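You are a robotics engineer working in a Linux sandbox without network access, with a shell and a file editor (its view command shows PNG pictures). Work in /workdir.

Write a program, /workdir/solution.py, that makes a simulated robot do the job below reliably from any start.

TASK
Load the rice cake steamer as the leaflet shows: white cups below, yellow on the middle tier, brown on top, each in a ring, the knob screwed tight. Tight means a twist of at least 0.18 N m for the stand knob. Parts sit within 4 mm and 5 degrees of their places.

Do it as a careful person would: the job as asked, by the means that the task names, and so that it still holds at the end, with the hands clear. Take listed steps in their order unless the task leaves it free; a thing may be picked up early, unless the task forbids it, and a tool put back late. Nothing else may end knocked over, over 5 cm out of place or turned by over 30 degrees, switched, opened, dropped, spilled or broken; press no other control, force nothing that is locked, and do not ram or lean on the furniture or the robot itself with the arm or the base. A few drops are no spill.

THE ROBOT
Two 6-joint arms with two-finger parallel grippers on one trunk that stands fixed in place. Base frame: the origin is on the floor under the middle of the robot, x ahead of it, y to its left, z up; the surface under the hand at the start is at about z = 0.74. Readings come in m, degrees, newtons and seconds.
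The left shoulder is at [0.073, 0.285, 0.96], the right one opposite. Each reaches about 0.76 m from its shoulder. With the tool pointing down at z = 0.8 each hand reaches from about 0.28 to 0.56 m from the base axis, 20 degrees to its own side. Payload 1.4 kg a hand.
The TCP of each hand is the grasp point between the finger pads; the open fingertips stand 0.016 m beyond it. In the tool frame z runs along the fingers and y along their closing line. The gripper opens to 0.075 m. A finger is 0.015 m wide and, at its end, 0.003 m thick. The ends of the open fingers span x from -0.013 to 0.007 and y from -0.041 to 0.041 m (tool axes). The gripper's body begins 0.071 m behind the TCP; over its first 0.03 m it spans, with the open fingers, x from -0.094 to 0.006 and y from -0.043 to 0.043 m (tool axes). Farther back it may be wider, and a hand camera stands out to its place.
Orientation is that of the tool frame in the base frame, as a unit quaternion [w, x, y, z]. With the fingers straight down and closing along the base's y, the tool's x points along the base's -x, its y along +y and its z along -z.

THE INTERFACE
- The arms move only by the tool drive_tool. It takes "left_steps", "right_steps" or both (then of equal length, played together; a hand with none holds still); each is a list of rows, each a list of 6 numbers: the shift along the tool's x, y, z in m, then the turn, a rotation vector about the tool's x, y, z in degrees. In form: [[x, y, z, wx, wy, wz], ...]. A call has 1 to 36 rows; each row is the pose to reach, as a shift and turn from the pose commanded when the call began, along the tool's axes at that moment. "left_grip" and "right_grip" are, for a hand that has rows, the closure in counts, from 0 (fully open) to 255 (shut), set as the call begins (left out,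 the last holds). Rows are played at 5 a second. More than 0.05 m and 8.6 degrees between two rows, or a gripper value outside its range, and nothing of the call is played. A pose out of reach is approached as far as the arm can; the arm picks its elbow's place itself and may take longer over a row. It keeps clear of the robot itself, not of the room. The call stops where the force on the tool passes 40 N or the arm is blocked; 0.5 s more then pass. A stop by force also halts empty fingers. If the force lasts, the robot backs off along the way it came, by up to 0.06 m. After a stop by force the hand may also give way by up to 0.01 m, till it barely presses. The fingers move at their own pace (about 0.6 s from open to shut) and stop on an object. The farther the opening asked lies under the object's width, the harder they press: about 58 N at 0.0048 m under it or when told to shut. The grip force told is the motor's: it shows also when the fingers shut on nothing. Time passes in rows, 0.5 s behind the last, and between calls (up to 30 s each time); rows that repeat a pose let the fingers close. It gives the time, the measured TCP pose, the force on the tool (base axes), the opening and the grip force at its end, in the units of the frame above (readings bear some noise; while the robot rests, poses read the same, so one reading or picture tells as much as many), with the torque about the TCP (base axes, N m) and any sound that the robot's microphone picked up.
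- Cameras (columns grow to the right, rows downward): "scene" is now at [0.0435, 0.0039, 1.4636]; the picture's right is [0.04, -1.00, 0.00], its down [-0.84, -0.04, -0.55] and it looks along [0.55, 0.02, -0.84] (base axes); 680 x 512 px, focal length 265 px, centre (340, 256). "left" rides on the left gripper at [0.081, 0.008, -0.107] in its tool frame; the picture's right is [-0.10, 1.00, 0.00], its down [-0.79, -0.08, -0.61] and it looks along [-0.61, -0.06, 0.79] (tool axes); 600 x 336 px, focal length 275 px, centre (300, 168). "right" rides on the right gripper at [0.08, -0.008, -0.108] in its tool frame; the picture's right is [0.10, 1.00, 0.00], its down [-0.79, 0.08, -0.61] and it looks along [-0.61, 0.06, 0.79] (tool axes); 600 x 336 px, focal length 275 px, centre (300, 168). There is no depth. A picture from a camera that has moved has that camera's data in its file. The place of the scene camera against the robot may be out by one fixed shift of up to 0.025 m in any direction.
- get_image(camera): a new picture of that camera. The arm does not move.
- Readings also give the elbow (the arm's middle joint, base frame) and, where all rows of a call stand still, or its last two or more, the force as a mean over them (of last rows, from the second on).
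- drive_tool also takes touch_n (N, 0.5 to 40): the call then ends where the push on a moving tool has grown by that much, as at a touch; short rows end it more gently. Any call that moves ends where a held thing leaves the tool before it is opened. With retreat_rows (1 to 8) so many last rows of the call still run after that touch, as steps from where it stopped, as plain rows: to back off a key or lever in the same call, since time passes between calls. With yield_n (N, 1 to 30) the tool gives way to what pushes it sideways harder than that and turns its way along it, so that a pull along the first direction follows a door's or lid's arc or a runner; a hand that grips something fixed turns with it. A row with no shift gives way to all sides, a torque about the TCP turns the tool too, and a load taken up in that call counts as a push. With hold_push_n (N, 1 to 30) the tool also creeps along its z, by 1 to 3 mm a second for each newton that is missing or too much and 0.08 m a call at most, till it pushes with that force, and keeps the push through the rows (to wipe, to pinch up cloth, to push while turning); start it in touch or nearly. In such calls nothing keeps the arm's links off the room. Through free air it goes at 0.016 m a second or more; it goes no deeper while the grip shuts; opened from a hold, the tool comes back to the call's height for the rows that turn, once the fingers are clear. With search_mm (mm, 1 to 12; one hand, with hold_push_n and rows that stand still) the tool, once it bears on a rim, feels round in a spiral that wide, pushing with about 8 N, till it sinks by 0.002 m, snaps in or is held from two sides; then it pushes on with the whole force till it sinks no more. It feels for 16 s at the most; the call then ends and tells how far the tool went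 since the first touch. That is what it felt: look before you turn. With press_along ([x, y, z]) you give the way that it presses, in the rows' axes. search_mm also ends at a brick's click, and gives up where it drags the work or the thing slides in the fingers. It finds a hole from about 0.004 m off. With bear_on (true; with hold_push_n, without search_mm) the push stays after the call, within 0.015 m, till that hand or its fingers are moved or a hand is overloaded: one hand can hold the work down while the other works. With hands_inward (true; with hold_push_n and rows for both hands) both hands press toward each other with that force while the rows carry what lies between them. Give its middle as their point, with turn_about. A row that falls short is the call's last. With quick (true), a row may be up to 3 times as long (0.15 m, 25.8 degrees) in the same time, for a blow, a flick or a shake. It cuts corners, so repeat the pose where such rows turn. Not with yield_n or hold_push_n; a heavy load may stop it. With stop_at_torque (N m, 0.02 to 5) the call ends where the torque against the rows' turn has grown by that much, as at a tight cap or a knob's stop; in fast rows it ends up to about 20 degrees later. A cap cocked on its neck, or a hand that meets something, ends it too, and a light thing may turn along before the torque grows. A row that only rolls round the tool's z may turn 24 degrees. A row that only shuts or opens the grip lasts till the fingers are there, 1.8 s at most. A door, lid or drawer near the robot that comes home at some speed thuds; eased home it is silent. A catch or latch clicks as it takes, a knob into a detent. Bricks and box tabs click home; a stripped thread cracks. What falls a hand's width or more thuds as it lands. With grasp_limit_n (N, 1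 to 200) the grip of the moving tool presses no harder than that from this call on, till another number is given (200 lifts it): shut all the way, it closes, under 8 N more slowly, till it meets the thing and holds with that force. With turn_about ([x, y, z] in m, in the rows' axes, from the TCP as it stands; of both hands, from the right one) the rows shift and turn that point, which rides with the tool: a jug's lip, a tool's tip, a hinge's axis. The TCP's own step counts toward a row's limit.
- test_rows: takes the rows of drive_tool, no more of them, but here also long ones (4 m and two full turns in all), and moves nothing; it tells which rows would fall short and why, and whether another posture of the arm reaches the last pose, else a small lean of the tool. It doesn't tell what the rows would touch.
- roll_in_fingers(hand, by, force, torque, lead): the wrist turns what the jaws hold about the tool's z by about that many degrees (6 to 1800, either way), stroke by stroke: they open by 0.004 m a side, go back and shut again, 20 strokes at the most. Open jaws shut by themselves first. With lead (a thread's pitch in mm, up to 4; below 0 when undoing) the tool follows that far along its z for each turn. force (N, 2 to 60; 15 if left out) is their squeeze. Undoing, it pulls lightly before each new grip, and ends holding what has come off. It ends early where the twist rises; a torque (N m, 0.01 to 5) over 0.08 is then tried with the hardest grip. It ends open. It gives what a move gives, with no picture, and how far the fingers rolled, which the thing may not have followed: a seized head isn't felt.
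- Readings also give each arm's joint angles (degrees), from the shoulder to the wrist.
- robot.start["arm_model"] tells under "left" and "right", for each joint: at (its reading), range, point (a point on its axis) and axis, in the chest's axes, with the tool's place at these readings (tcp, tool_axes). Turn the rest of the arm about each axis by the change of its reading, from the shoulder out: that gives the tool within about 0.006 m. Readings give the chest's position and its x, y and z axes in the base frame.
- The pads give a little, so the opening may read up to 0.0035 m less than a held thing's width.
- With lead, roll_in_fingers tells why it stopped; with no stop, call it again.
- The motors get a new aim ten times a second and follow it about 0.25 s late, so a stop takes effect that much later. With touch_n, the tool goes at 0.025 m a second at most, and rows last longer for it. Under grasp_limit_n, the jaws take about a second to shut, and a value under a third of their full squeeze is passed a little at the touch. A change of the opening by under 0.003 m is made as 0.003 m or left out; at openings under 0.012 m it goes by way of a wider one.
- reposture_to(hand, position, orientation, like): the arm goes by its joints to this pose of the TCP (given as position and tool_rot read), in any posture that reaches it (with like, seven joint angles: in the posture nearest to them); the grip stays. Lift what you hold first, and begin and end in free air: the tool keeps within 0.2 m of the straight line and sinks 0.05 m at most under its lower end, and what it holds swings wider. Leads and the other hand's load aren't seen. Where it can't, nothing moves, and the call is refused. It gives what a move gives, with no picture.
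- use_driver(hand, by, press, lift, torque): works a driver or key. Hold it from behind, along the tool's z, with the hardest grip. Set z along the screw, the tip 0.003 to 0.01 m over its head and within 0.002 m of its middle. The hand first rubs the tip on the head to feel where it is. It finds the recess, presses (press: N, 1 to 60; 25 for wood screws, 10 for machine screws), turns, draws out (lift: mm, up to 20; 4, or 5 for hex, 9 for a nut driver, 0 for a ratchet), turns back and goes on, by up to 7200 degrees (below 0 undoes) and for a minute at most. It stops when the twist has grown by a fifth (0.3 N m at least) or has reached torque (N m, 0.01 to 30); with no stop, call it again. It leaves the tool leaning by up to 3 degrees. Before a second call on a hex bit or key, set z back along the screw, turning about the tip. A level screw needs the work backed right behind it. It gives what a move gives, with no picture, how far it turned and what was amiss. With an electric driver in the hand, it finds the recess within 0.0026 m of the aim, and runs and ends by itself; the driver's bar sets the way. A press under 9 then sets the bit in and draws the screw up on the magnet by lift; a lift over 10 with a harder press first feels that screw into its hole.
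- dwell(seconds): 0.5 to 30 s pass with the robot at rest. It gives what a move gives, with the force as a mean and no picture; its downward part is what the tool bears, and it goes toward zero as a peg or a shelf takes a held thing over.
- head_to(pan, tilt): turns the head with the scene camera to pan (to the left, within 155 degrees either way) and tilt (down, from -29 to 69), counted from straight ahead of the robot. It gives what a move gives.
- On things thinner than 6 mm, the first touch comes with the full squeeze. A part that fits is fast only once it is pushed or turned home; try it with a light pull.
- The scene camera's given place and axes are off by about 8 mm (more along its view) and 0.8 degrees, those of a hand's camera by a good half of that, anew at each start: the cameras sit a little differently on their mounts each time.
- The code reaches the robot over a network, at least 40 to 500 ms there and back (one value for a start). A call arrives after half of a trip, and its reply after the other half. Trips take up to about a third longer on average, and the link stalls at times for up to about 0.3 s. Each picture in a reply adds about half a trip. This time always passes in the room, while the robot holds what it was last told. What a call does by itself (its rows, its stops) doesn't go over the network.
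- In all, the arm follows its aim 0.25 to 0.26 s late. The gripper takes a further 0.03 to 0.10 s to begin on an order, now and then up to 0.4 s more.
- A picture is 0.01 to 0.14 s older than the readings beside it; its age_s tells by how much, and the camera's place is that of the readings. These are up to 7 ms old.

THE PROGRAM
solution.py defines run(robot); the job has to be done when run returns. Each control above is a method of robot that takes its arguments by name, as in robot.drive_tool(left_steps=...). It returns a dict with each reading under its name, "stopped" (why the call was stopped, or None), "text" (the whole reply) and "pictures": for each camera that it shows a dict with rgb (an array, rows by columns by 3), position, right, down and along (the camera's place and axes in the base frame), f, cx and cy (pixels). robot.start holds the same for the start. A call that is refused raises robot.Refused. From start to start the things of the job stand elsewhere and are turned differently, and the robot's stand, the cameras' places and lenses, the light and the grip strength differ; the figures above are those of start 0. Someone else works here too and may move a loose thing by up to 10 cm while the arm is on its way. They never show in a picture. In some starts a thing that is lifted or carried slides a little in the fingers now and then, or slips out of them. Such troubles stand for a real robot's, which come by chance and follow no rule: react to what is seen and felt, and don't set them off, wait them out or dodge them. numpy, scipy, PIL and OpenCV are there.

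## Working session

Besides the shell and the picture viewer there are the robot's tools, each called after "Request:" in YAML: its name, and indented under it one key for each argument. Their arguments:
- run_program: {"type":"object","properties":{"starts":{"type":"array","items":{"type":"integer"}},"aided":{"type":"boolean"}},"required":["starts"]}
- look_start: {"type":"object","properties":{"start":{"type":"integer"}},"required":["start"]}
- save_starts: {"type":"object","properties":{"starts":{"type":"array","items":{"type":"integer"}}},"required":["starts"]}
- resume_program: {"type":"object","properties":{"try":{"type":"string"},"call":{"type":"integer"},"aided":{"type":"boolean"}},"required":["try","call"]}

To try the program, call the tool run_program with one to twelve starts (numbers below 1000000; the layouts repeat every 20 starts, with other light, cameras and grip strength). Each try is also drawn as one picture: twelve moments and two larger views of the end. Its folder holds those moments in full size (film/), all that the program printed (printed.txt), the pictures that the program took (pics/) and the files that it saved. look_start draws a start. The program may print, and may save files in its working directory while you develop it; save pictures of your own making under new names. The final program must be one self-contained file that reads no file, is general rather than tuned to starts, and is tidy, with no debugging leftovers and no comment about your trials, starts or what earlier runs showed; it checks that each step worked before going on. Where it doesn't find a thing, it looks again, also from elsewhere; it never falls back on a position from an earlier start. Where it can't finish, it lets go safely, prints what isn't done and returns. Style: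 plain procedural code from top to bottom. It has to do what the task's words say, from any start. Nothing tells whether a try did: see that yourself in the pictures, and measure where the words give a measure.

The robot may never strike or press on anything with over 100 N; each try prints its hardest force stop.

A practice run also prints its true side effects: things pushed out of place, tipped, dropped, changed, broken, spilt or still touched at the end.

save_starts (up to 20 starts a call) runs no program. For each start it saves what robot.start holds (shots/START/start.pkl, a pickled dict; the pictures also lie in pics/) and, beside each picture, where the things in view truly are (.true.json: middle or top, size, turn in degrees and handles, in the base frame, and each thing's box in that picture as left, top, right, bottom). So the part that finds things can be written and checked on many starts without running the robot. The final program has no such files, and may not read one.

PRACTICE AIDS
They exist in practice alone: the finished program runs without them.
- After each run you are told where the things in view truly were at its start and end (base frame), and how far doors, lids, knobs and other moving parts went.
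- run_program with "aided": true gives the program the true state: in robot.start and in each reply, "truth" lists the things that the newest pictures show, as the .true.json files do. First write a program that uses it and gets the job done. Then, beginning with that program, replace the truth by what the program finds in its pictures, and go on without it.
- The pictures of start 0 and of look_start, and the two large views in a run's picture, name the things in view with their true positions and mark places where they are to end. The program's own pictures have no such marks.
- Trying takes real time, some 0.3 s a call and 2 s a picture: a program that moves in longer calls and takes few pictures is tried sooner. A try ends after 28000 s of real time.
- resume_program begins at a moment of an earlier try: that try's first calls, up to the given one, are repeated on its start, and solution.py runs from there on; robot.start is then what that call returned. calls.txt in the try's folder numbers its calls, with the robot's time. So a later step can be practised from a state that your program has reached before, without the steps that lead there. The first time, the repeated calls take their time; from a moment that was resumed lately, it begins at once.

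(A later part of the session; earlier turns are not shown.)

View /workdir/tmp/a.png

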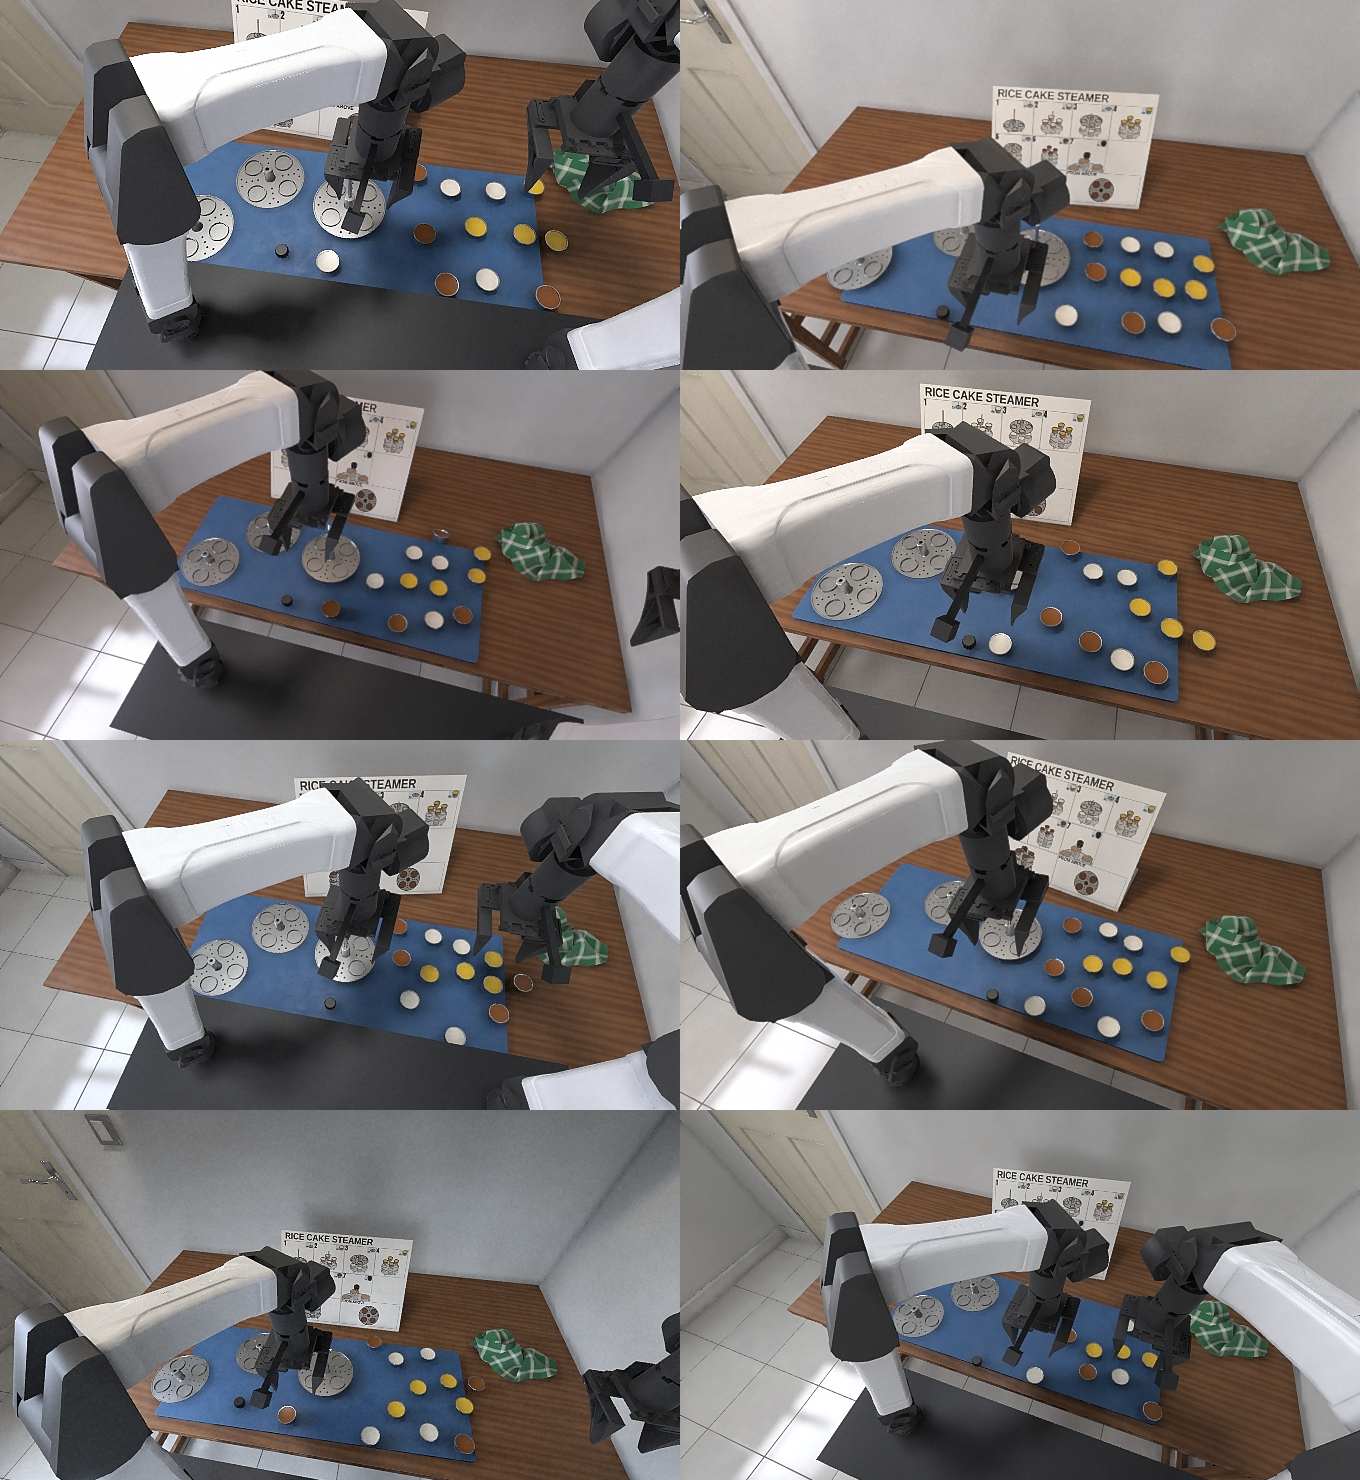

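View /workdir/tmp/b.png

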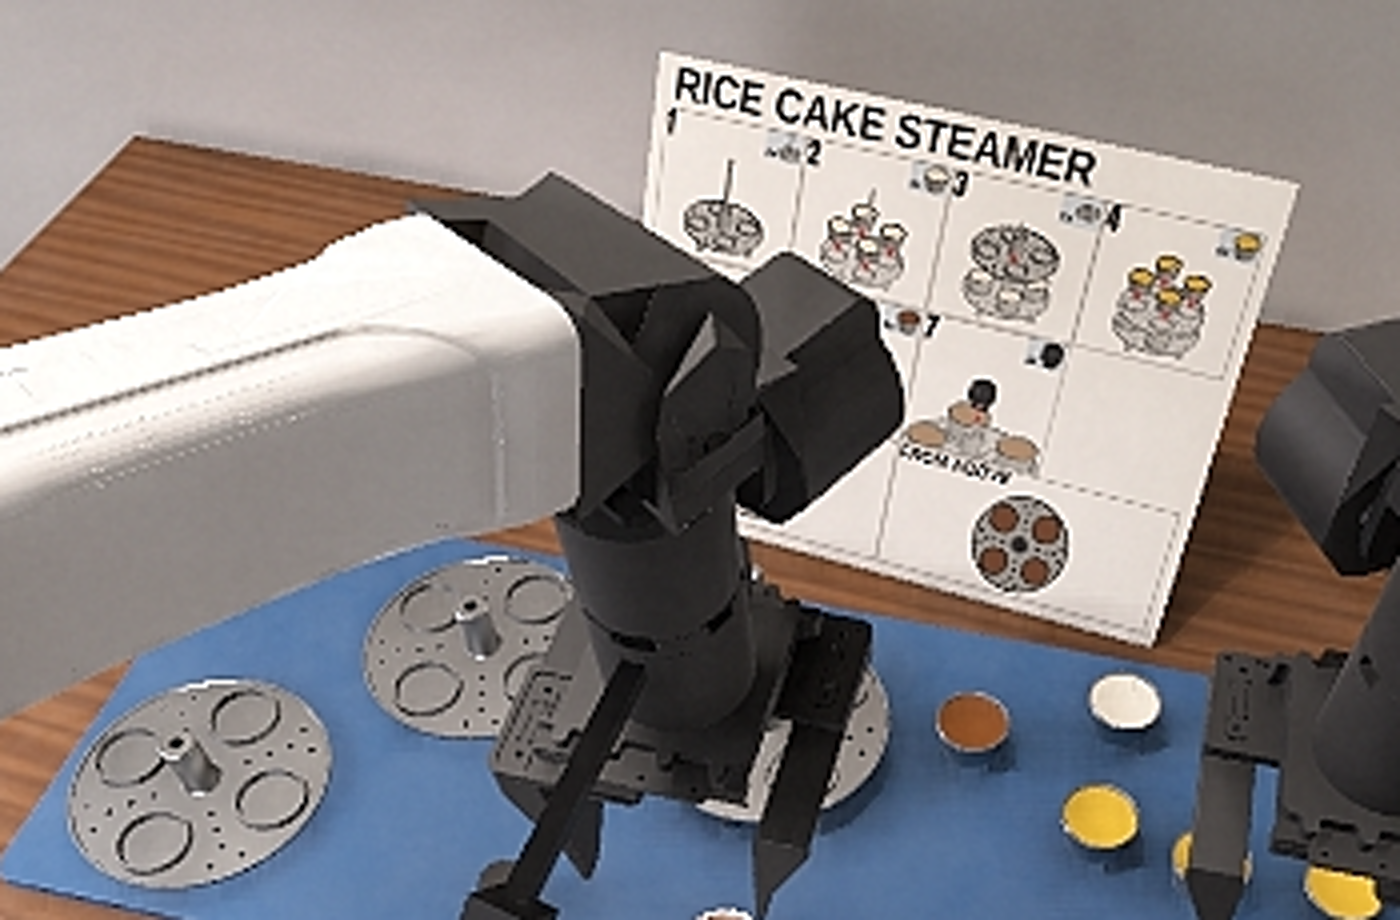

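```bash
cd /workdir; python3 - <<'E'
import json,pickle,numpy as np,cv2
for s in range(20):
    th={}
    for c in ['scene','left','right']:
        for t in json.load(open(f'shots/{s}/pics/000_{c}.true.json'))['things']:
            th[(t['name'],tuple(t['centre']))]=t
    for t in th.values():
        if t['tilt']!=0 or abs(t['foot_top_z'][0]-0.75)>0.0005: print(s,t)
    d=pickle.load(open(f'shots/{s}/start.pkl','rb'))
    p=d['pictures']
    print(s,d['left_position'],d['right_position'],d['head pan, tilt'],p['scene']['position'],p['scene']['f'],p['left']['f'],p['right']['f'],d['chest position'])
a=cv2.imread('shots/5/pics/000_scene.png')[150:260,380:520]
b=cv2.imread('shots/3/pics/000_scene.png')[230:340,110:250]
cv2.imwrite('tmp/a.png',cv2.resize(np.hstack([a,b]),None,fx=5,fy=5,interpolation=cv2.INTER_CUBIC))
E
```

```text
0 [0.2693, 0.0162, 0.9883] [0.2783, -0.2793, 0.9856] [2.5, 56.9] [0.0435 0.0039 1.4636] 265.3 274.7 274.7 [-0.0001, 0.0001, 0.9601]
1 [0.2929, 0.1648, 0.9854] [0.3138, -0.1055, 0.9867] [14.0, 57.1] [0.0405 0.0215 1.4632] 324.4 274.7 274.7 [-0.0001, -0.0001, 0.9601]
2 {'name': 'yellow batter cup', 'centre': [0.344, -0.404, 0.754], 'size': [0.048, 0.048, 0.028], 'yaw': 22.0, 'tilt': 0, 'foot_top_z': [0.74, 0.768], 'box': [159, 51, 199, 90]}
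2 [0.2715, 0.0253, 0.9871] [0.3037, -0.2518, 1.0256] [8.4, 65.3] [0.0285 0.0111 1.4515] 333.4 274.7 274.7 [-0.0001, 0.0002, 0.9599]
3 {'name': 'steamer tier', 'centre': [0.432, 0.486, 0.771], 'size': [0.165, 0.165, 0.042], 'yaw': 22.0, 'tilt': 7, 'foot_top_z': [0.737, 0.805]}
3 [0.2622, 0.0776, 0.9863] [0.2383, -0.4909, 1.0201] [11.0, 50.8] [0.0508 0.0189 1.4735] 341.9 274.7 274.7 [-0.0002, 0.0001, 0.9601]
4 {'name': 'brown batter cup', 'centre': [0.366, -0.416, 0.754], 'size': [0.048, 0.048, 0.028], 'yaw': 44.0, 'tilt': 0, 'foot_top_z': [0.74, 0.768], 'box': [100, 33, 150, 78]}
4 [0.2687, 0.052, 0.9869] [0.3238, -0.2238, 0.9854] [8.5, 65.8] [0.0275 0.0109 1.4509] 332.3 274.7 274.7 [0.0, -0.0002, 0.9599]
5 {'name': 'brown batter cup', 'centre': [0.611, -0.145, 0.76], 'size': [0.048, 0.048, 0.028], 'yaw': -145.0, 'tilt': 23, 'foot_top_z': [0.734, 0.785]}
5 [0.2997, 0.1466, 1.0112] [0.2694, -0.4514, 1.0136] [15.3, 63.7] [0.0293 0.0206 1.4536] 284.0 274.7 274.7 [0.0, 0.0001, 0.96]
6 {'name': 'yellow batter cup', 'centre': [0.454, -0.271, 0.754], 'size': [0.048, 0.048, 0.028], 'yaw': 82.0, 'tilt': 0, 'foot_top_z': [0.74, 0.768], 'box': [405, 158, 431, 180]}
6 [0.2983, 0.1514, 0.9859] [0.2773, -0.4445, 0.9838] [11.9, 57.2] [0.0411 0.0184 1.4631] 352.1 274.7 274.7 [-0.0002, 0.0002, 0.96]
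7 [0.2964, 0.1508, 0.9858] [0.2609, -0.0727, 1.0192] [20.1, 62.4] [0.0294 0.0276 1.4553] 329.8 274.7 274.7 [0.0001, -0.0, 0.96]
8 {'name': 'brown batter cup', 'centre': [0.58, -0.289, 0.759], 'size': [0.048, 0.048, 0.028], 'yaw': -39.0, 'tilt': 21, 'foot_top_z': [0.734, 0.784], 'box': [249, 203, 277, 227]}
8 [0.271, 0.0301, 0.9876] [0.3031, -0.2525, 0.9853] [10.7, 62.8] [0.0321 0.0148 1.4548] 340.1 274.7 274.7 [0.0001, -0.0, 0.9601]
9 {'name': 'brown batter cup', 'centre': [0.369, -0.414, 0.754], 'size': [0.048, 0.048, 0.028], 'yaw': -97.0, 'tilt': 0, 'foot_top_z': [0.74, 0.768], 'box': [133, 57, 177, 97]}
9 [0.271, 0.0315, 0.9869] [0.3147, -0.2366, 0.9855] [10.9, 66.5] [0.0257 0.0138 1.4499] 274.8 274.7 274.7 [0.0, 0.0, 0.96]
10 {'name': 'brown batter cup', 'centre': [0.632, -0.282, 0.759], 'size': [0.048, 0.048, 0.028], 'yaw': 108.0, 'tilt': 20, 'foot_top_z': [0.736, 0.783], 'box': [363, 258, 375, 277]}
10 {'name': 'brown batter cup', 'centre': [0.435, -0.431, 0.754], 'size': [0.048, 0.048, 0.028], 'yaw': -5.0, 'tilt': 0, 'foot_top_z': [0.74, 0.768], 'box': [298, 176, 329, 208]}
10 [0.2593, 0.0777, 0.988] [0.2283, -0.4978, 0.9831] [5.7, 60.0] [0.0379 0.0085 1.4587] 325.8 274.7 274.7 [0.0002, 0.0001, 0.9599]
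11 [0.2655, 0.0512, 0.9874] [0.2965, -0.1496, 1.0191] [16.4, 65.9] [0.0251 0.0209 1.4507] 264.7 274.7 274.7 [0.0, 0.0001, 0.96]
12 [0.2713, 0.1925, 1.0299] [0.2884, -0.4173, 0.9808] [21.0, 59.4] [0.0337 0.0306 1.4597] 318.4 274.7 274.7 [0.0001, -0.0, 0.96]
13 {'name': 'yellow batter cup', 'centre': [0.421, -0.349, 0.754], 'size': [0.048, 0.048, 0.028], 'yaw': 73.0, 'tilt': 0, 'foot_top_z': [0.74, 0.768], 'box': [128, 123, 163, 154]}
13 [0.2483, 0.1108, 1.0242] [0.2465, -0.1122, 1.0241] [14.4, 63.4] [0.03   0.0196 1.454 ] 272.2 274.7 274.7 [0.0001, 0.0, 0.9601]
14 {'name': 'brown batter cup', 'centre': [0.501, -0.298, 0.754], 'size': [0.048, 0.048, 0.028], 'yaw': 48.0, 'tilt': 0, 'foot_top_z': [0.74, 0.768], 'box': [351, 190, 364, 221]}
14 [0.2909, 0.1611, 0.9865] [0.2807, -0.4288, 0.9825] [9.4, 50.3] [0.0521 0.0162 1.4745] 268.5 274.7 274.7 [0.0, -0.0, 0.96]
15 {'name': 'brown batter cup', 'centre': [0.679, -0.272, 0.76], 'size': [0.048, 0.048, 0.028], 'yaw': 123.0, 'tilt': 25, 'foot_top_z': [0.733, 0.787], 'box': [219, 205, 245, 224]}
15 [0.2619, 0.0691, 1.0173] [0.3283, -0.2143, 0.9863] [10.3, 56.7] [0.0424 0.0161 1.464 ] 300.7 274.7 274.7 [-0.0, 0.0001, 0.9601]
16 [0.3091, 0.1252, 0.9866] [0.3525, -0.2323, 0.9852] [7.6, 57.0] [0.0424 0.0118 1.4633] 262.6 274.7 274.7 [0.0, 0.0, 0.96]
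17 [0.308, 0.1224, 0.9871] [0.2958, -0.1547, 0.9851] [8.8, 57.9] [0.0408 0.0135 1.462 ] 280.9 274.7 274.7 [0.0, -0.0, 0.9599]
18 [0.2661, 0.064, 1.0161] [0.298, -0.2591, 0.9851] [9.3, 60.5] [0.0364 0.0134 1.4581] 289.4 274.7 274.7 [-0.0002, 0.0, 0.9601]
19 {'name': 'white batter cup', 'centre': [0.503, -0.314, 0.754], 'size': [0.048, 0.048, 0.028], 'yaw': -179.0, 'tilt': 0, 'foot_top_z': [0.74, 0.768], 'box': [156, 154, 190, 185]}
19 {'name': 'brown batter cup', 'centre': [0.634, -0.151, 0.754], 'size': [0.048, 0.048, 0.028], 'yaw': -81.0, 'tilt': 0, 'foot_top_z': [0.74, 0.768], 'box': [263, 216, 289, 240]}
19 [0.2644, 0.0699, 0.9877] [0.3057, -0.1283, 0.9868] [20.1, 61.1] [0.0314 0.0283 1.4572] 258.0 274.7 274.7 [0.0001, -0.0, 0.9598]
```

View /workdir/tmp/a.png

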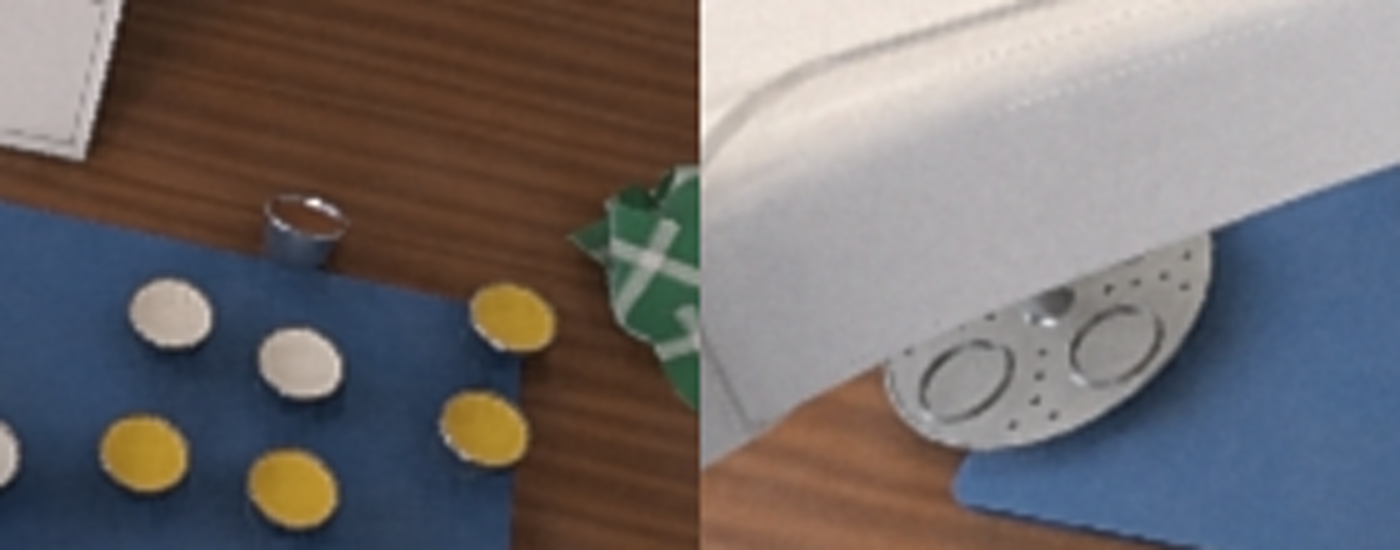

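```bash
cd /workdir; cat > dev/kin.py <<'E'
import numpy as np
from scipy.spatial.transform import Rotation as Rot
J=[0,1,3,4,5,6]
def rv(v): return Rot.from_rotvec(v).as_matrix()
def rod(a,t):
    K=np.array([[0,-a[2],a[1]],[a[2],0,-a[0]],[-a[1],a[0],0]])
    return np.eye(3)+np.sin(t)*K+(1-np.cos(t))*K@K
def q2R(q): return Rot.from_quat([q[1],q[2],q[3],q[0]]).as_matrix()
def R2q(R):
    q=Rot.from_matrix(R).as_quat(); return [float(q[3]),float(q[0]),float(q[1]),float(q[2])]
def model(start,h):
    m=start['arm_model'][h]
    ax=np.array(m['axis'])[J]; ax/=np.linalg.norm(ax,axis=1)[:,None]
    R=np.array(m['tool_axes']).T; u,_,v=np.linalg.svd(R)
    c=np.array(start['chest position'])
    return dict(at=np.array(m['at'])[J],lim=np.array(m['range'])[J],pt=np.array(m['point'])[J]+c,ax=ax,tcp=np.array(m['tcp'])+c,R=u@v)
def fk(m,q,full=False):
    R=np.eye(3);t=np.zeros(3);P=[];A=[]
    for i in range(6):
        P.append(R@m['pt'][i]+t);A.append(R@m['ax'][i])
        r=rod(m['ax'][i],np.radians(q[i]-m['at'][i]))
        t=t+R@(m['pt'][i]-r@m['pt'][i]);R=R@r
    if full: return R@m['tcp']+t,R@m['R'],np.array(P),np.array(A)
    return R@m['tcp']+t,R@m['R']
def ik(m,p,R,q0=None,margin=0):
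    q=np.array(m['at'] if q0 is None else q0,float)
    for k in range(80):
        p1,R1,P,A=fk(m,q,True)
        e=np.r_[p-p1,0.2*Rot.from_matrix(R@R1.T).as_rotvec()]
        if np.linalg.norm(e)<1e-4: return q,True
        Jm=np.vstack([np.cross(A,p1-P).T,0.2*A.T])
        d=np.degrees(Jm.T@np.linalg.solve(Jm@Jm.T+1e-5*np.eye(6),e))
        d*=min(1,20/np.abs(d).max())
        q=np.clip(q+d,m['lim'][:,0]+margin,m['lim'][:,1]-margin)
    return q,False
DOWN=np.diag([-1.,1,-1])
def toolR(az,tilt=0,side=0):
    return rod([0,0,1],np.radians(az))@rod([0,1,0],-np.radians(tilt))@rod([1,0,0],np.radians(side))@DOWN
E
python3 - <<'E'
import sys;sys.path.insert(0,'/workdir/dev')
from kin import *
import pickle
np.set_printoptions(precision=4,suppress=True,linewidth=150)
s=pickle.load(open('/workdir/shots/0/start.pkl','rb'))
for h in ['left','right']:
    m=model(s,h)
    p,R,P,A=fk(m,[0,0,90,90,90,0],True);print(h,p,R,P,A,sep='\n')
    for t in [1,5,12]:
        s2=pickle.load(open(f'/workdir/shots/{t}/start.pkl','rb'))
        p,R=fk(m,np.array(s2[h+'_joint angles'])[J]);print(p-s2[h+'_position'],np.degrees(Rot.from_matrix(R@q2R(s2[h+'_tool_rot']).T).as_rotvec()))
print(toolR(0,30))
m=model(s,'left')
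for z in [0.77,0.87,0.93]:
  print('z',z)
  for tilt in [-40,-30,-20,-10,0,10,20,30,40]:
    row=[]
    for az in [0,30,60,90,105,120,135]:
        ok=[r for r in np.arange(0.2,0.75,0.01) if ik(m,np.array([0.06+r,0.3,z]),toolR(az,tilt),[0,30,80,70,90,0],2)[1]]
        row.append('%.2f-%.2f'%(min(ok),max(ok)) if ok else '    -    ')
    print('%4d'%tilt,*row)
E
```

```text
left
[0.2808 0.3    1.0437]
[[-1.     -0.0001 -0.0001]
 [-0.0001  1.      0.    ]
 [ 0.0001  0.     -1.    ]]
[[0.0599 0.3001 0.9192]
 [0.0799 0.3001 0.9601]
 [0.0799 0.3    1.2241]
 [0.3249 0.3001 1.2841]
 [0.3643 0.3001 1.2101]
 [0.3249 0.3001 1.1748]]
[[ 0.      0.     -1.    ]
 [-0.      1.      0.    ]
 [-0.      1.      0.    ]
 [-0.      1.      0.    ]
 [ 1.      0.0001 -0.0001]
 [ 0.0001 -0.0001  1.    ]]
[-0.0001 -0.0003  0.0003] [-0.006   0.0117 -0.0488]
[-0.0001  0.      0.0005] [ 0.0299 -0.0646 -0.0487]
[0.     0.0002 0.0002] [-0.0555 -0.0202 -0.048 ]
right
[ 0.2809 -0.3     1.0438]
[[-1.     -0.0001  0.0001]
 [-0.0001  1.     -0.    ]
 [-0.0001 -0.     -1.    ]]
[[ 0.0599 -0.2999  0.9192]
 [ 0.0799 -0.2999  0.9601]
 [ 0.0798 -0.2999  1.2241]
 [ 0.3249 -0.2999  1.2841]
 [ 0.3644 -0.2999  1.2101]
 [ 0.3249 -0.2999  1.1748]]
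[[ 0.      0.      1.    ]
 [ 0.0001  1.      0.    ]
 [ 0.0001  1.      0.    ]
 [ 0.0001  1.      0.    ]
 [-1.      0.0001 -0.0001]
 [ 0.0001 -0.     -1.    ]]
[-0.0002  0.      0.0006] [ 0.0186 -0.088   0.0171]
[0.0002 0.0001 0.0003] [-0.1001 -0.0239 -0.0209]
[-0.0005 -0.0001  0.0004] [ 0.0217  0.0258 -0.0176]
[[-0.866  0.     0.5  ]
 [ 0.     1.     0.   ]
 [-0.5    0.    -0.866]]
z 0.77
 -40 0.20-0.29 0.20-0.31 0.20-0.38 0.20-0.50 0.20-0.54 0.20-0.61 0.20-0.31
 -30 0.20-0.34 0.20-0.36 0.20-0.42 0.20-0.51 0.20-0.55 0.20-0.60 0.20-0.29
 -20 0.20-0.40 0.20-0.41 0.20-0.46 0.20-0.52 0.20-0.55 0.20-0.58 0.20-0.25
 -10 0.20-0.44 0.20-0.45 0.20-0.48 0.20-0.52 0.20-0.55 0.20-0.57     -    
   0 0.20-0.48 0.20-0.49 0.20-0.51 0.20-0.53 0.20-0.54 0.20-0.55     -    
  10 0.20-0.53 0.20-0.53 0.20-0.53 0.20-0.53 0.20-0.53     -         -    
  20 0.20-0.57 0.20-0.56 0.20-0.55 0.20-0.53 0.20-0.52     -         -    
  30 0.20-0.61 0.20-0.60 0.20-0.57 0.20-0.52 0.31-0.50     -         -    
  40 0.24-0.65 0.21-0.64 0.20-0.59 0.20-0.52     -         -         -    
z 0.87
 -40 0.20-0.23 0.20-0.25 0.20-0.33 0.20-0.48 0.20-0.54 0.20-0.59 0.20-0.31
 -30 0.20-0.28 0.20-0.31 0.20-0.38 0.20-0.49 0.20-0.53 0.20-0.57 0.20-0.29
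 -20 0.20-0.35 0.20-0.36 0.20-0.42 0.20-0.50 0.20-0.53 0.20-0.57 0.20-0.25
 -10 0.20-0.41 0.20-0.42 0.20-0.45 0.20-0.50 0.20-0.53 0.20-0.55     -    
   0 0.20-0.46 0.20-0.47 0.20-0.48 0.20-0.50 0.20-0.51 0.20-0.53     -    
  10 0.20-0.51 0.20-0.51 0.20-0.51 0.20-0.50 0.20-0.50     -         -    
  20 0.20-0.55 0.20-0.54 0.20-0.53 0.20-0.50 0.20-0.48     -         -    
  30 0.20-0.59 0.20-0.58 0.20-0.55 0.20-0.49 0.31-0.45     -         -    
  40 0.20-0.64 0.20-0.62 0.20-0.57 0.20-0.48     -         -         -    
z 0.93
 -40     -         -     0.20-0.24 0.20-0.44 0.20-0.53 0.20-0.59 0.20-0.31
 -30 0.20-0.20 0.20-0.22 0.20-0.31 0.20-0.45 0.20-0.51 0.20-0.55 0.20-0.29
 -20 0.20-0.28 0.20-0.30 0.20-0.36 0.20-0.46 0.20-0.51 0.20-0.55 0.20-0.25
 -10 0.20-0.35 0.20-0.37 0.20-0.41 0.20-0.46 0.20-0.49 0.20-0.52     -    
   0 0.20-0.42 0.20-0.43 0.20-0.44 0.20-0.47 0.20-0.48 0.20-0.49     -    
  10 0.20-0.48 0.20-0.48 0.20-0.48 0.20-0.46 0.20-0.46     -         -    
  20 0.20-0.53 0.20-0.52 0.20-0.50 0.20-0.46 0.20-0.43     -         -    
  30 0.20-0.57 0.20-0.56 0.20-0.53 0.20-0.45 0.31-0.39     -         -    
  40 0.20-0.62 0.20-0.60 0.20-0.55 0.20-0.43     -         -         -    
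```

```bash
cd /workdir; cat > dev/explib.py <<'E'
import pickle
LOG=[]
CMD={}
def log(tag,r):
    LOG.append((tag,r,{h:(CMD[h][0].copy(),CMD[h][1].copy()) for h in CMD})); return r
def save(): pickle.dump(LOG,open('log.pkl','wb'))
def pose(r,h): return np.array(r[h+'_position']),q2R(r[h+'_tool_rot'])
def rows_to(h,p,R,v=0.04,w=8.0,hold=0):
    p0,R0=CMD[h]; d=R0.T@(p-p0); a=np.degrees(Rot.from_matrix(R0.T@R).as_rotvec())
    n=int(max(1,np.ceil(np.linalg.norm(d)/v),np.ceil(np.linalg.norm(a)/w)))
    return [list(map(float,np.r_[d,a]*min(1,(i+1)/n))) for i in range(n+hold)]
def go(robot,h,p,R,v=0.04,hold=0,grip=None,**kw):
    p=np.array(p,float)
    kw[h+'_steps']=rows_to(h,p,R,v,hold=hold)
    if grip is not None: kw[h+'_grip']=grip
    r=robot.drive_tool(**kw); CMD[h]=(p,R)
    p1,R1=pose(r,h)
    print(h,'go',np.round(p,4),'err',np.round((p1-p)*1000,1),np.round(np.degrees(Rot.from_matrix(R1@R.T).as_rotvec()),1),'F',r[h+'_wrist_force'],r['stopped'],r['time_s'],list(r.get('pictures',{})))
    return log('go',r)
def rep(robot,h,p,R):
    p=np.array(p,float)
    r=robot.reposture_to(hand=h,position=list(map(float,p)),orientation=R2q(R)); CMD[h]=(p,R)
    p1,R1=pose(r,h)
    print(h,'rep',np.round(p,4),'err',np.round((p1-p)*1000,1),np.round(np.degrees(Rot.from_matrix(R1@R.T).as_rotvec()),1),'F',r[h+'_wrist_force'],r['stopped'],r['time_s'])
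    return log('rep',r)
def pic(robot,c,tag=None):
    return log(tag or 'pic_'+c,robot.get_image(camera=c))
E
cat > dev/e1.py <<'E'
def run(robot):
    import os,sys
    print(os.getcwd(), os.path.exists('/workdir/dev'))
    s=robot.start
    for h in ('left','right'): CMD[h]=pose(s,h)
    log('start',s)
    r=rep(robot,'left',[0.2,0.55,1.0],toolR(60)); print(r['text'])
    r=rep(robot,'right',[0.2,-0.55,1.0],toolR(-60))
    r=log('head',robot.head_to(pan=5,tilt=55)); print(r['text'],list(r))
    r=pic(robot,'scene'); print(r['text'],list(r))
    r=go(robot,'left',[0.3,0.3,1.0],toolR(0,20)); print(r['text'])
    go(robot,'left',[0.45,0.12,1.0],toolR(-10,55))
    pic(robot,'left')
    go(robot,'left',[0.50,0.12,0.96],toolR(-10,65))
    pic(robot,'left')
    go(robot,'left',[0.52,0.02,0.97],toolR(-10,65))
    pic(robot,'left')
    go(robot,'left',[0.42,0.25,1.0],toolR(0,10))
    for z in (0.92,0.87,0.83):
        go(robot,'left',[0.42,0.253,z],toolR(0,0))
        pic(robot,'left')
    go(robot,'left',[0.3,0.2,0.95],toolR(-50,0))
    go(robot,'left',[0.3,0.14,0.87],toolR(-50,0))
    pic(robot,'left')
    go(robot,'left',[0.236,0.182,0.81],toolR(-30,0))
    pic(robot,'left')
    go(robot,'left',[0.224,0.08,0.82],toolR(-50,0))
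    pic(robot,'left')
    go(robot,'left',[0.224,0.15,1.0],toolR(-30,0))
    save()
E
cat dev/kin.py dev/explib.py dev/e1.py > solution.py
```

```text
(no output)
```

Request:
run_program:
  starts: [2]
  aided: true

```text
start 2: the program ran to its end; ended at 26 s after 26 calls; force stops 0; side effects: none; picture: runs/003_start2/film.png
truly, at the start (base frame, m): steamer stand middle [0.365, 0.053, 0.829], turned -90.0 degrees; white batter cup middle [0.232, -0.249, 0.764], turned -62.0 degrees; white batter cup middle [0.224, 0.08, 0.764], turned -98.0 degrees; white batter cup middle [0.44, -0.172, 0.764], turned 90.0 degrees; white batter cup middle [0.446, -0.275, 0.764], turned -169.0 degrees; steamer tier middle [0.42, 0.253, 0.771], turned -70.0 degrees; yellow batter cup middle [0.472, -0.363, 0.764], turned -91.0 degrees; yellow batter cup middle [0.345, -0.332, 0.764], turned 90.0 degrees; yellow batter cup middle [0.344, -0.404, 0.754], turned 22.0 degrees; yellow batter cup middle [0.348, -0.228, 0.764], turned 132.0 degrees; steamer tier middle [0.27, 0.388, 0.771], turned -50.0 degrees; brown batter cup middle [0.213, -0.367, 0.764], turned -13.0 degrees; brown batter cup middle [0.316, -0.118, 0.764], turned 178.0 degrees; brown batter cup middle [0.47, -0.093, 0.764], turned 175.0 degrees; brown batter cup middle [0.21, -0.167, 0.764], turned -144.0 degrees; stand knob middle [0.236, 0.182, 0.762], turned -102.0 degrees
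truly, at the end (base frame, m): steamer stand middle [0.365, 0.053, 0.829], turned -90.0 degrees; white batter cup middle [0.232, -0.249, 0.764], turned -62.0 degrees; white batter cup middle [0.224, 0.08, 0.764], turned -98.0 degrees; white batter cup middle [0.44, -0.172, 0.764], turned 90.0 degrees; white batter cup middle [0.446, -0.275, 0.764], turned -169.0 degrees; steamer tier middle [0.42, 0.253, 0.771], turned -70.0 degrees; yellow batter cup middle [0.472, -0.363, 0.764], turned -91.0 degrees; yellow batter cup middle [0.345, -0.332, 0.764], turned 90.0 degrees; yellow batter cup middle [0.344, -0.404, 0.754], turned 22.0 degrees; yellow batter cup middle [0.348, -0.228, 0.764], turned 132.0 degrees; steamer tier middle [0.27, 0.388, 0.771], turned -50.0 degrees; brown batter cup middle [0.213, -0.367, 0.764], turned -13.0 degrees; brown batter cup middle [0.316, -0.118, 0.764], turned 178.0 degrees; brown batter cup middle [0.47, -0.093, 0.764], turned 175.0 degrees; brown batter cup middle [0.21, -0.167, 0.764], turned -144.0 degrees; stand knob middle [0.236, 0.182, 0.762], turned -102.0 degrees
opped', 'text', 'time_s', 'left_position', 'left_tool_rot', 'left_wrist_force', 'left_torque', 'left_opening', 'left_finger_force', 'left_joint angles', 'left_elbow', 'right_position', 'right_tool_rot', 'right_wrist_force', 'right_torque', 'right_opening', 'right_finger_force', 'right_joint angles', 'right_elbow', 'chest position', 'chest axes', 'head pan, tilt', 'truth', 'pictures']
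taken ['stopped', 'text', 'taken', 'truth', 'pictures']
left go [0.3 0.3 1. ] err [ 0.8 -0.3 -0.4] [-1.   0.8 -0.9] F [1.3, -1.1, 1.6] None 7.3 []
time_s: 7.3
left_position: [0.3008, 0.2997, 0.9996]
left_tool_rot: [0.167, 0.006, 0.986, -0.01]
left_wrist_force: [1.3, -1.1, 1.6]
left_torque: [0.02, 0.01, -0.07]
left_opening: 0.075
left_finger_force: 0.0
left_joint angles: [-0.8, -14.7, 0.0, 112.6, 63.0, 88.4, -1.2]
left_elbow: [0.0129, 0.2989, 1.215]
right_position: [0.1979, -0.5471, 1.0011]
right_tool_rot: [-0.003, 0.503, 0.864, -0.001]
right_wrist_force: [-1.3, 2.2, -0.8]
right_torque: [-0.02, -0.02, -0.03]
right_opening: 0.075
right_finger_force: 0.2
right_joint angles: [-60.6, 12.4, 0.0, 86.1, 81.8, 90.3, -0.3]
right_elbow: [0.0978, -0.3669, 1.2179]
left joints allow a turn about the tool's z of: [120.0, -130.0]
chest position: [-0.0001, 0.0002, 0.9599]
chest axes: [[1.0, 0.0, 0.0], [0.0, 1.0, 0.0], [0.0, 0.0, 1.0]]
head pan, tilt: [5.0, 55.0]
left go [0.45 0.12 1.  ] err [-9.4  1.4 -4.6] [ 0.4  2.5 -1.2] F [-0.3, -0.1, -0.2] None 9.2 []
left go [0.5  0.12 0.96] err [-4.3 -0.3  1.1] [0.2 1.7 0.1] F [0.2, 0.1, 0.0] None 10.5 []
left go [0.52 0.02 0.97] err [-3.9 -4.8  7.8] [-0.8 -1.1 -1.9] F [-2.3, 1.9, -1.0] None 11.9 []
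left go [0.42 0.25 1.  ] err [7.7 1.6 0.3] [ 0.6 -2.6  1.5] F [-1.7, 2.1, -0.8] None 14.2 []
left go [0.42  0.253 0.92 ] err [-2.8  1.3  4.8] [ 0.6 -0.7  0.2] F [0.4, -0.2, -0.1] None 15.4 []
left go [0.42  0.253 0.87 ] err [-4.   1.2  4.3] [0.6 0.1 0.1] F [0.2, -0.3, 0.4] None 16.6 []
left go [0.42  0.253 0.83 ] err [0.7 0.9 5.2] [ 0.5 -0.5  0.1] F [0.6, 0.5, 0.3] None 17.8 []
left go [0.3  0.2  0.95] err [ 7.1 -3.  -1.4] [-0.2 -1.   1.5] F [1.0, 0.3, 2.0] None 20.1 []
left go [0.3  0.14 0.87] err [-2.8  3.2  4.9] [ 0.2  0.2 -1. ] F [0.2, 0.3, -0.4] None 21.3 []
left go [0.236 0.182 0.81 ] err [-11.9   6.3  -0.8] [ 1.7  2.4 -2. ] F [0.4, -1.1, -1.3] None 22.7 []
left go [0.224 0.08  0.82 ] err [-1.1 -2.9  0.7] [-1.5 -0.8  0.5] F [-0.9, 1.7, 0.7] None 24.1 []
left go [0.224 0.15  1.   ] err [ 0.7 -5.3 -5.2] [-0.  -0.1 -1.2] F [-0.6, -0.2, -0.7] None 26.1 []
```

```bash
cd /workdir; ls runs/003_start2 runs/003_start2/pics; head -5 runs/003_start2/printed.txt; cat runs/003_start2/calls.txt | cut -c1-150 | head -30; grep -n -A3 "^head pan" runs/003_start2/printed.txt | cut -c1-200 | head -20
```

```text
runs/003_start2:
calls.txt
film
film.png
log.pkl
pics
printed.txt
solution.py

runs/003_start2/pics:
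000_left.json
000_left.png
000_right.json
000_right.png
000_scene.json
000_scene.png
004_scene.json
004_scene.png
007_left.json
007_left.png
010_left.json
010_left.png
012_left.json
012_left.png
015_left.json
015_left.png
018_left.json
018_left.png
020_left.json
020_left.png
023_left.json
023_left.png
026_left.json
026_left.png
028_left.json
028_left.png
/workdir/runs/003_start2 True
left rep [0.2  0.55 1.  ] err [ 1.1  5.3 -2.8] [0.6 0.9 1.2] F [1.0, 1.7, 0.6] None 2.0
time_s: 2.0
left_position: [0.2011, 0.5553, 0.9972]
left_tool_rot: [-0.004, -0.509, 0.861, 0.008]
1 2.0 s reposture_to
2 3.6 s reposture_to
3 4.9 s head_to
4 5.0 s get_image
5 7.3 s drive_tool
6 9.2 s drive_tool
7 9.3 s get_image
8 10.5 s drive_tool
9 10.7 s get_image
10 11.9 s drive_tool
11 12.1 s get_image
12 14.2 s drive_tool
13 15.4 s drive_tool
14 15.5 s get_image
15 16.6 s drive_tool
16 16.7 s get_image
17 17.8 s drive_tool
18 18.0 s get_image
19 20.1 s drive_tool
20 21.3 s drive_tool
21 21.4 s get_image
22 22.7 s drive_tool
23 22.9 s get_image
24 24.1 s drive_tool
25 24.3 s get_image
26 26.1 s drive_tool
22:head pan, tilt: [8.4, 65.3]
23-right rep [ 0.2  -0.55  1.  ] err [-1.7  3.5  1. ] [ 0.1  0.5 -0.7] F [-1.2, 1.1, -1.5] None 3.6
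24-time_s: 4.9
25-left_position: [0.201, 0.5549, 0.9972]
--
43:head pan, tilt: [5.0, 55.0] ['stopped', 'text', 'time_s', 'left_position', 'left_tool_rot', 'left_wrist_force', 'left_torque', 'left_opening', 'left_finger_force', 'left_joint angles', 'left_elbow'
44-taken ['stopped', 'text', 'taken', 'truth', 'pictures']
45-left go [0.3 0.3 1. ] err [ 0.8 -0.3 -0.4] [-1.   0.8 -0.9] F [1.3, -1.1, 1.6] None 7.3 []
46-time_s: 7.3
--
66:head pan, tilt: [5.0, 55.0]
67-left go [0.45 0.12 1.  ] err [-9.4  1.4 -4.6] [ 0.4  2.5 -1.2] F [-0.3, -0.1, -0.2] None 9.2 []
68-left go [0.5  0.12 0.96] err [-4.3 -0.3  1.1] [0.2 1.7 0.1] F [0.2, 0.1, 0.0] None 10.5 []
69-left go [0.52 0.02 0.97] err [-3.9 -4.8  7.8] [-0.8 -1.1 -1.9] F [-2.3, 1.9, -1.0] None 11.9 []
```

```bash
cd /workdir; cat > dev/mont.py <<'E'
import sys,cv2,numpy as np
def mont(ims,cols,out='/workdir/tmp/a.png',scale=1):
    ims=[cv2.imread(i) if isinstance(i,str) else i for i in ims]
    h=max(i.shape[0] for i in ims);w=max(i.shape[1] for i in ims)
    ims=[cv2.copyMakeBorder(i,0,h-i.shape[0],0,w-i.shape[1],0) for i in ims]
    while len(ims)%cols: ims.append(ims[0]*0)
    m=np.vstack([np.hstack(ims[i:i+cols]) for i in range(0,len(ims),cols)])
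    if scale!=1: m=cv2.resize(m,None,fx=scale,fy=scale,interpolation=cv2.INTER_CUBIC if scale>1 else cv2.INTER_AREA)
    cv2.imwrite(out,m)
if __name__=='__main__': mont(sys.argv[4:],int(sys.argv[2]),sys.argv[1],float(sys.argv[3]))
E
python3 - <<'E'
import sys;sys.path.insert(0,'/workdir/dev')
from mont import *
P='/workdir/runs/003_start2/pics/'
mont([cv2.imread(P+f'{i:03d}_left.png')[::-1,::-1][:,100:520] for i in (10,12)],2,scale=2)
mont([P+f'{i:03d}_left.png' for i in (15,18,20,23,26,28)],2,'/workdir/tmp/b.png',1.4)
E
```

```text
(no output)
```

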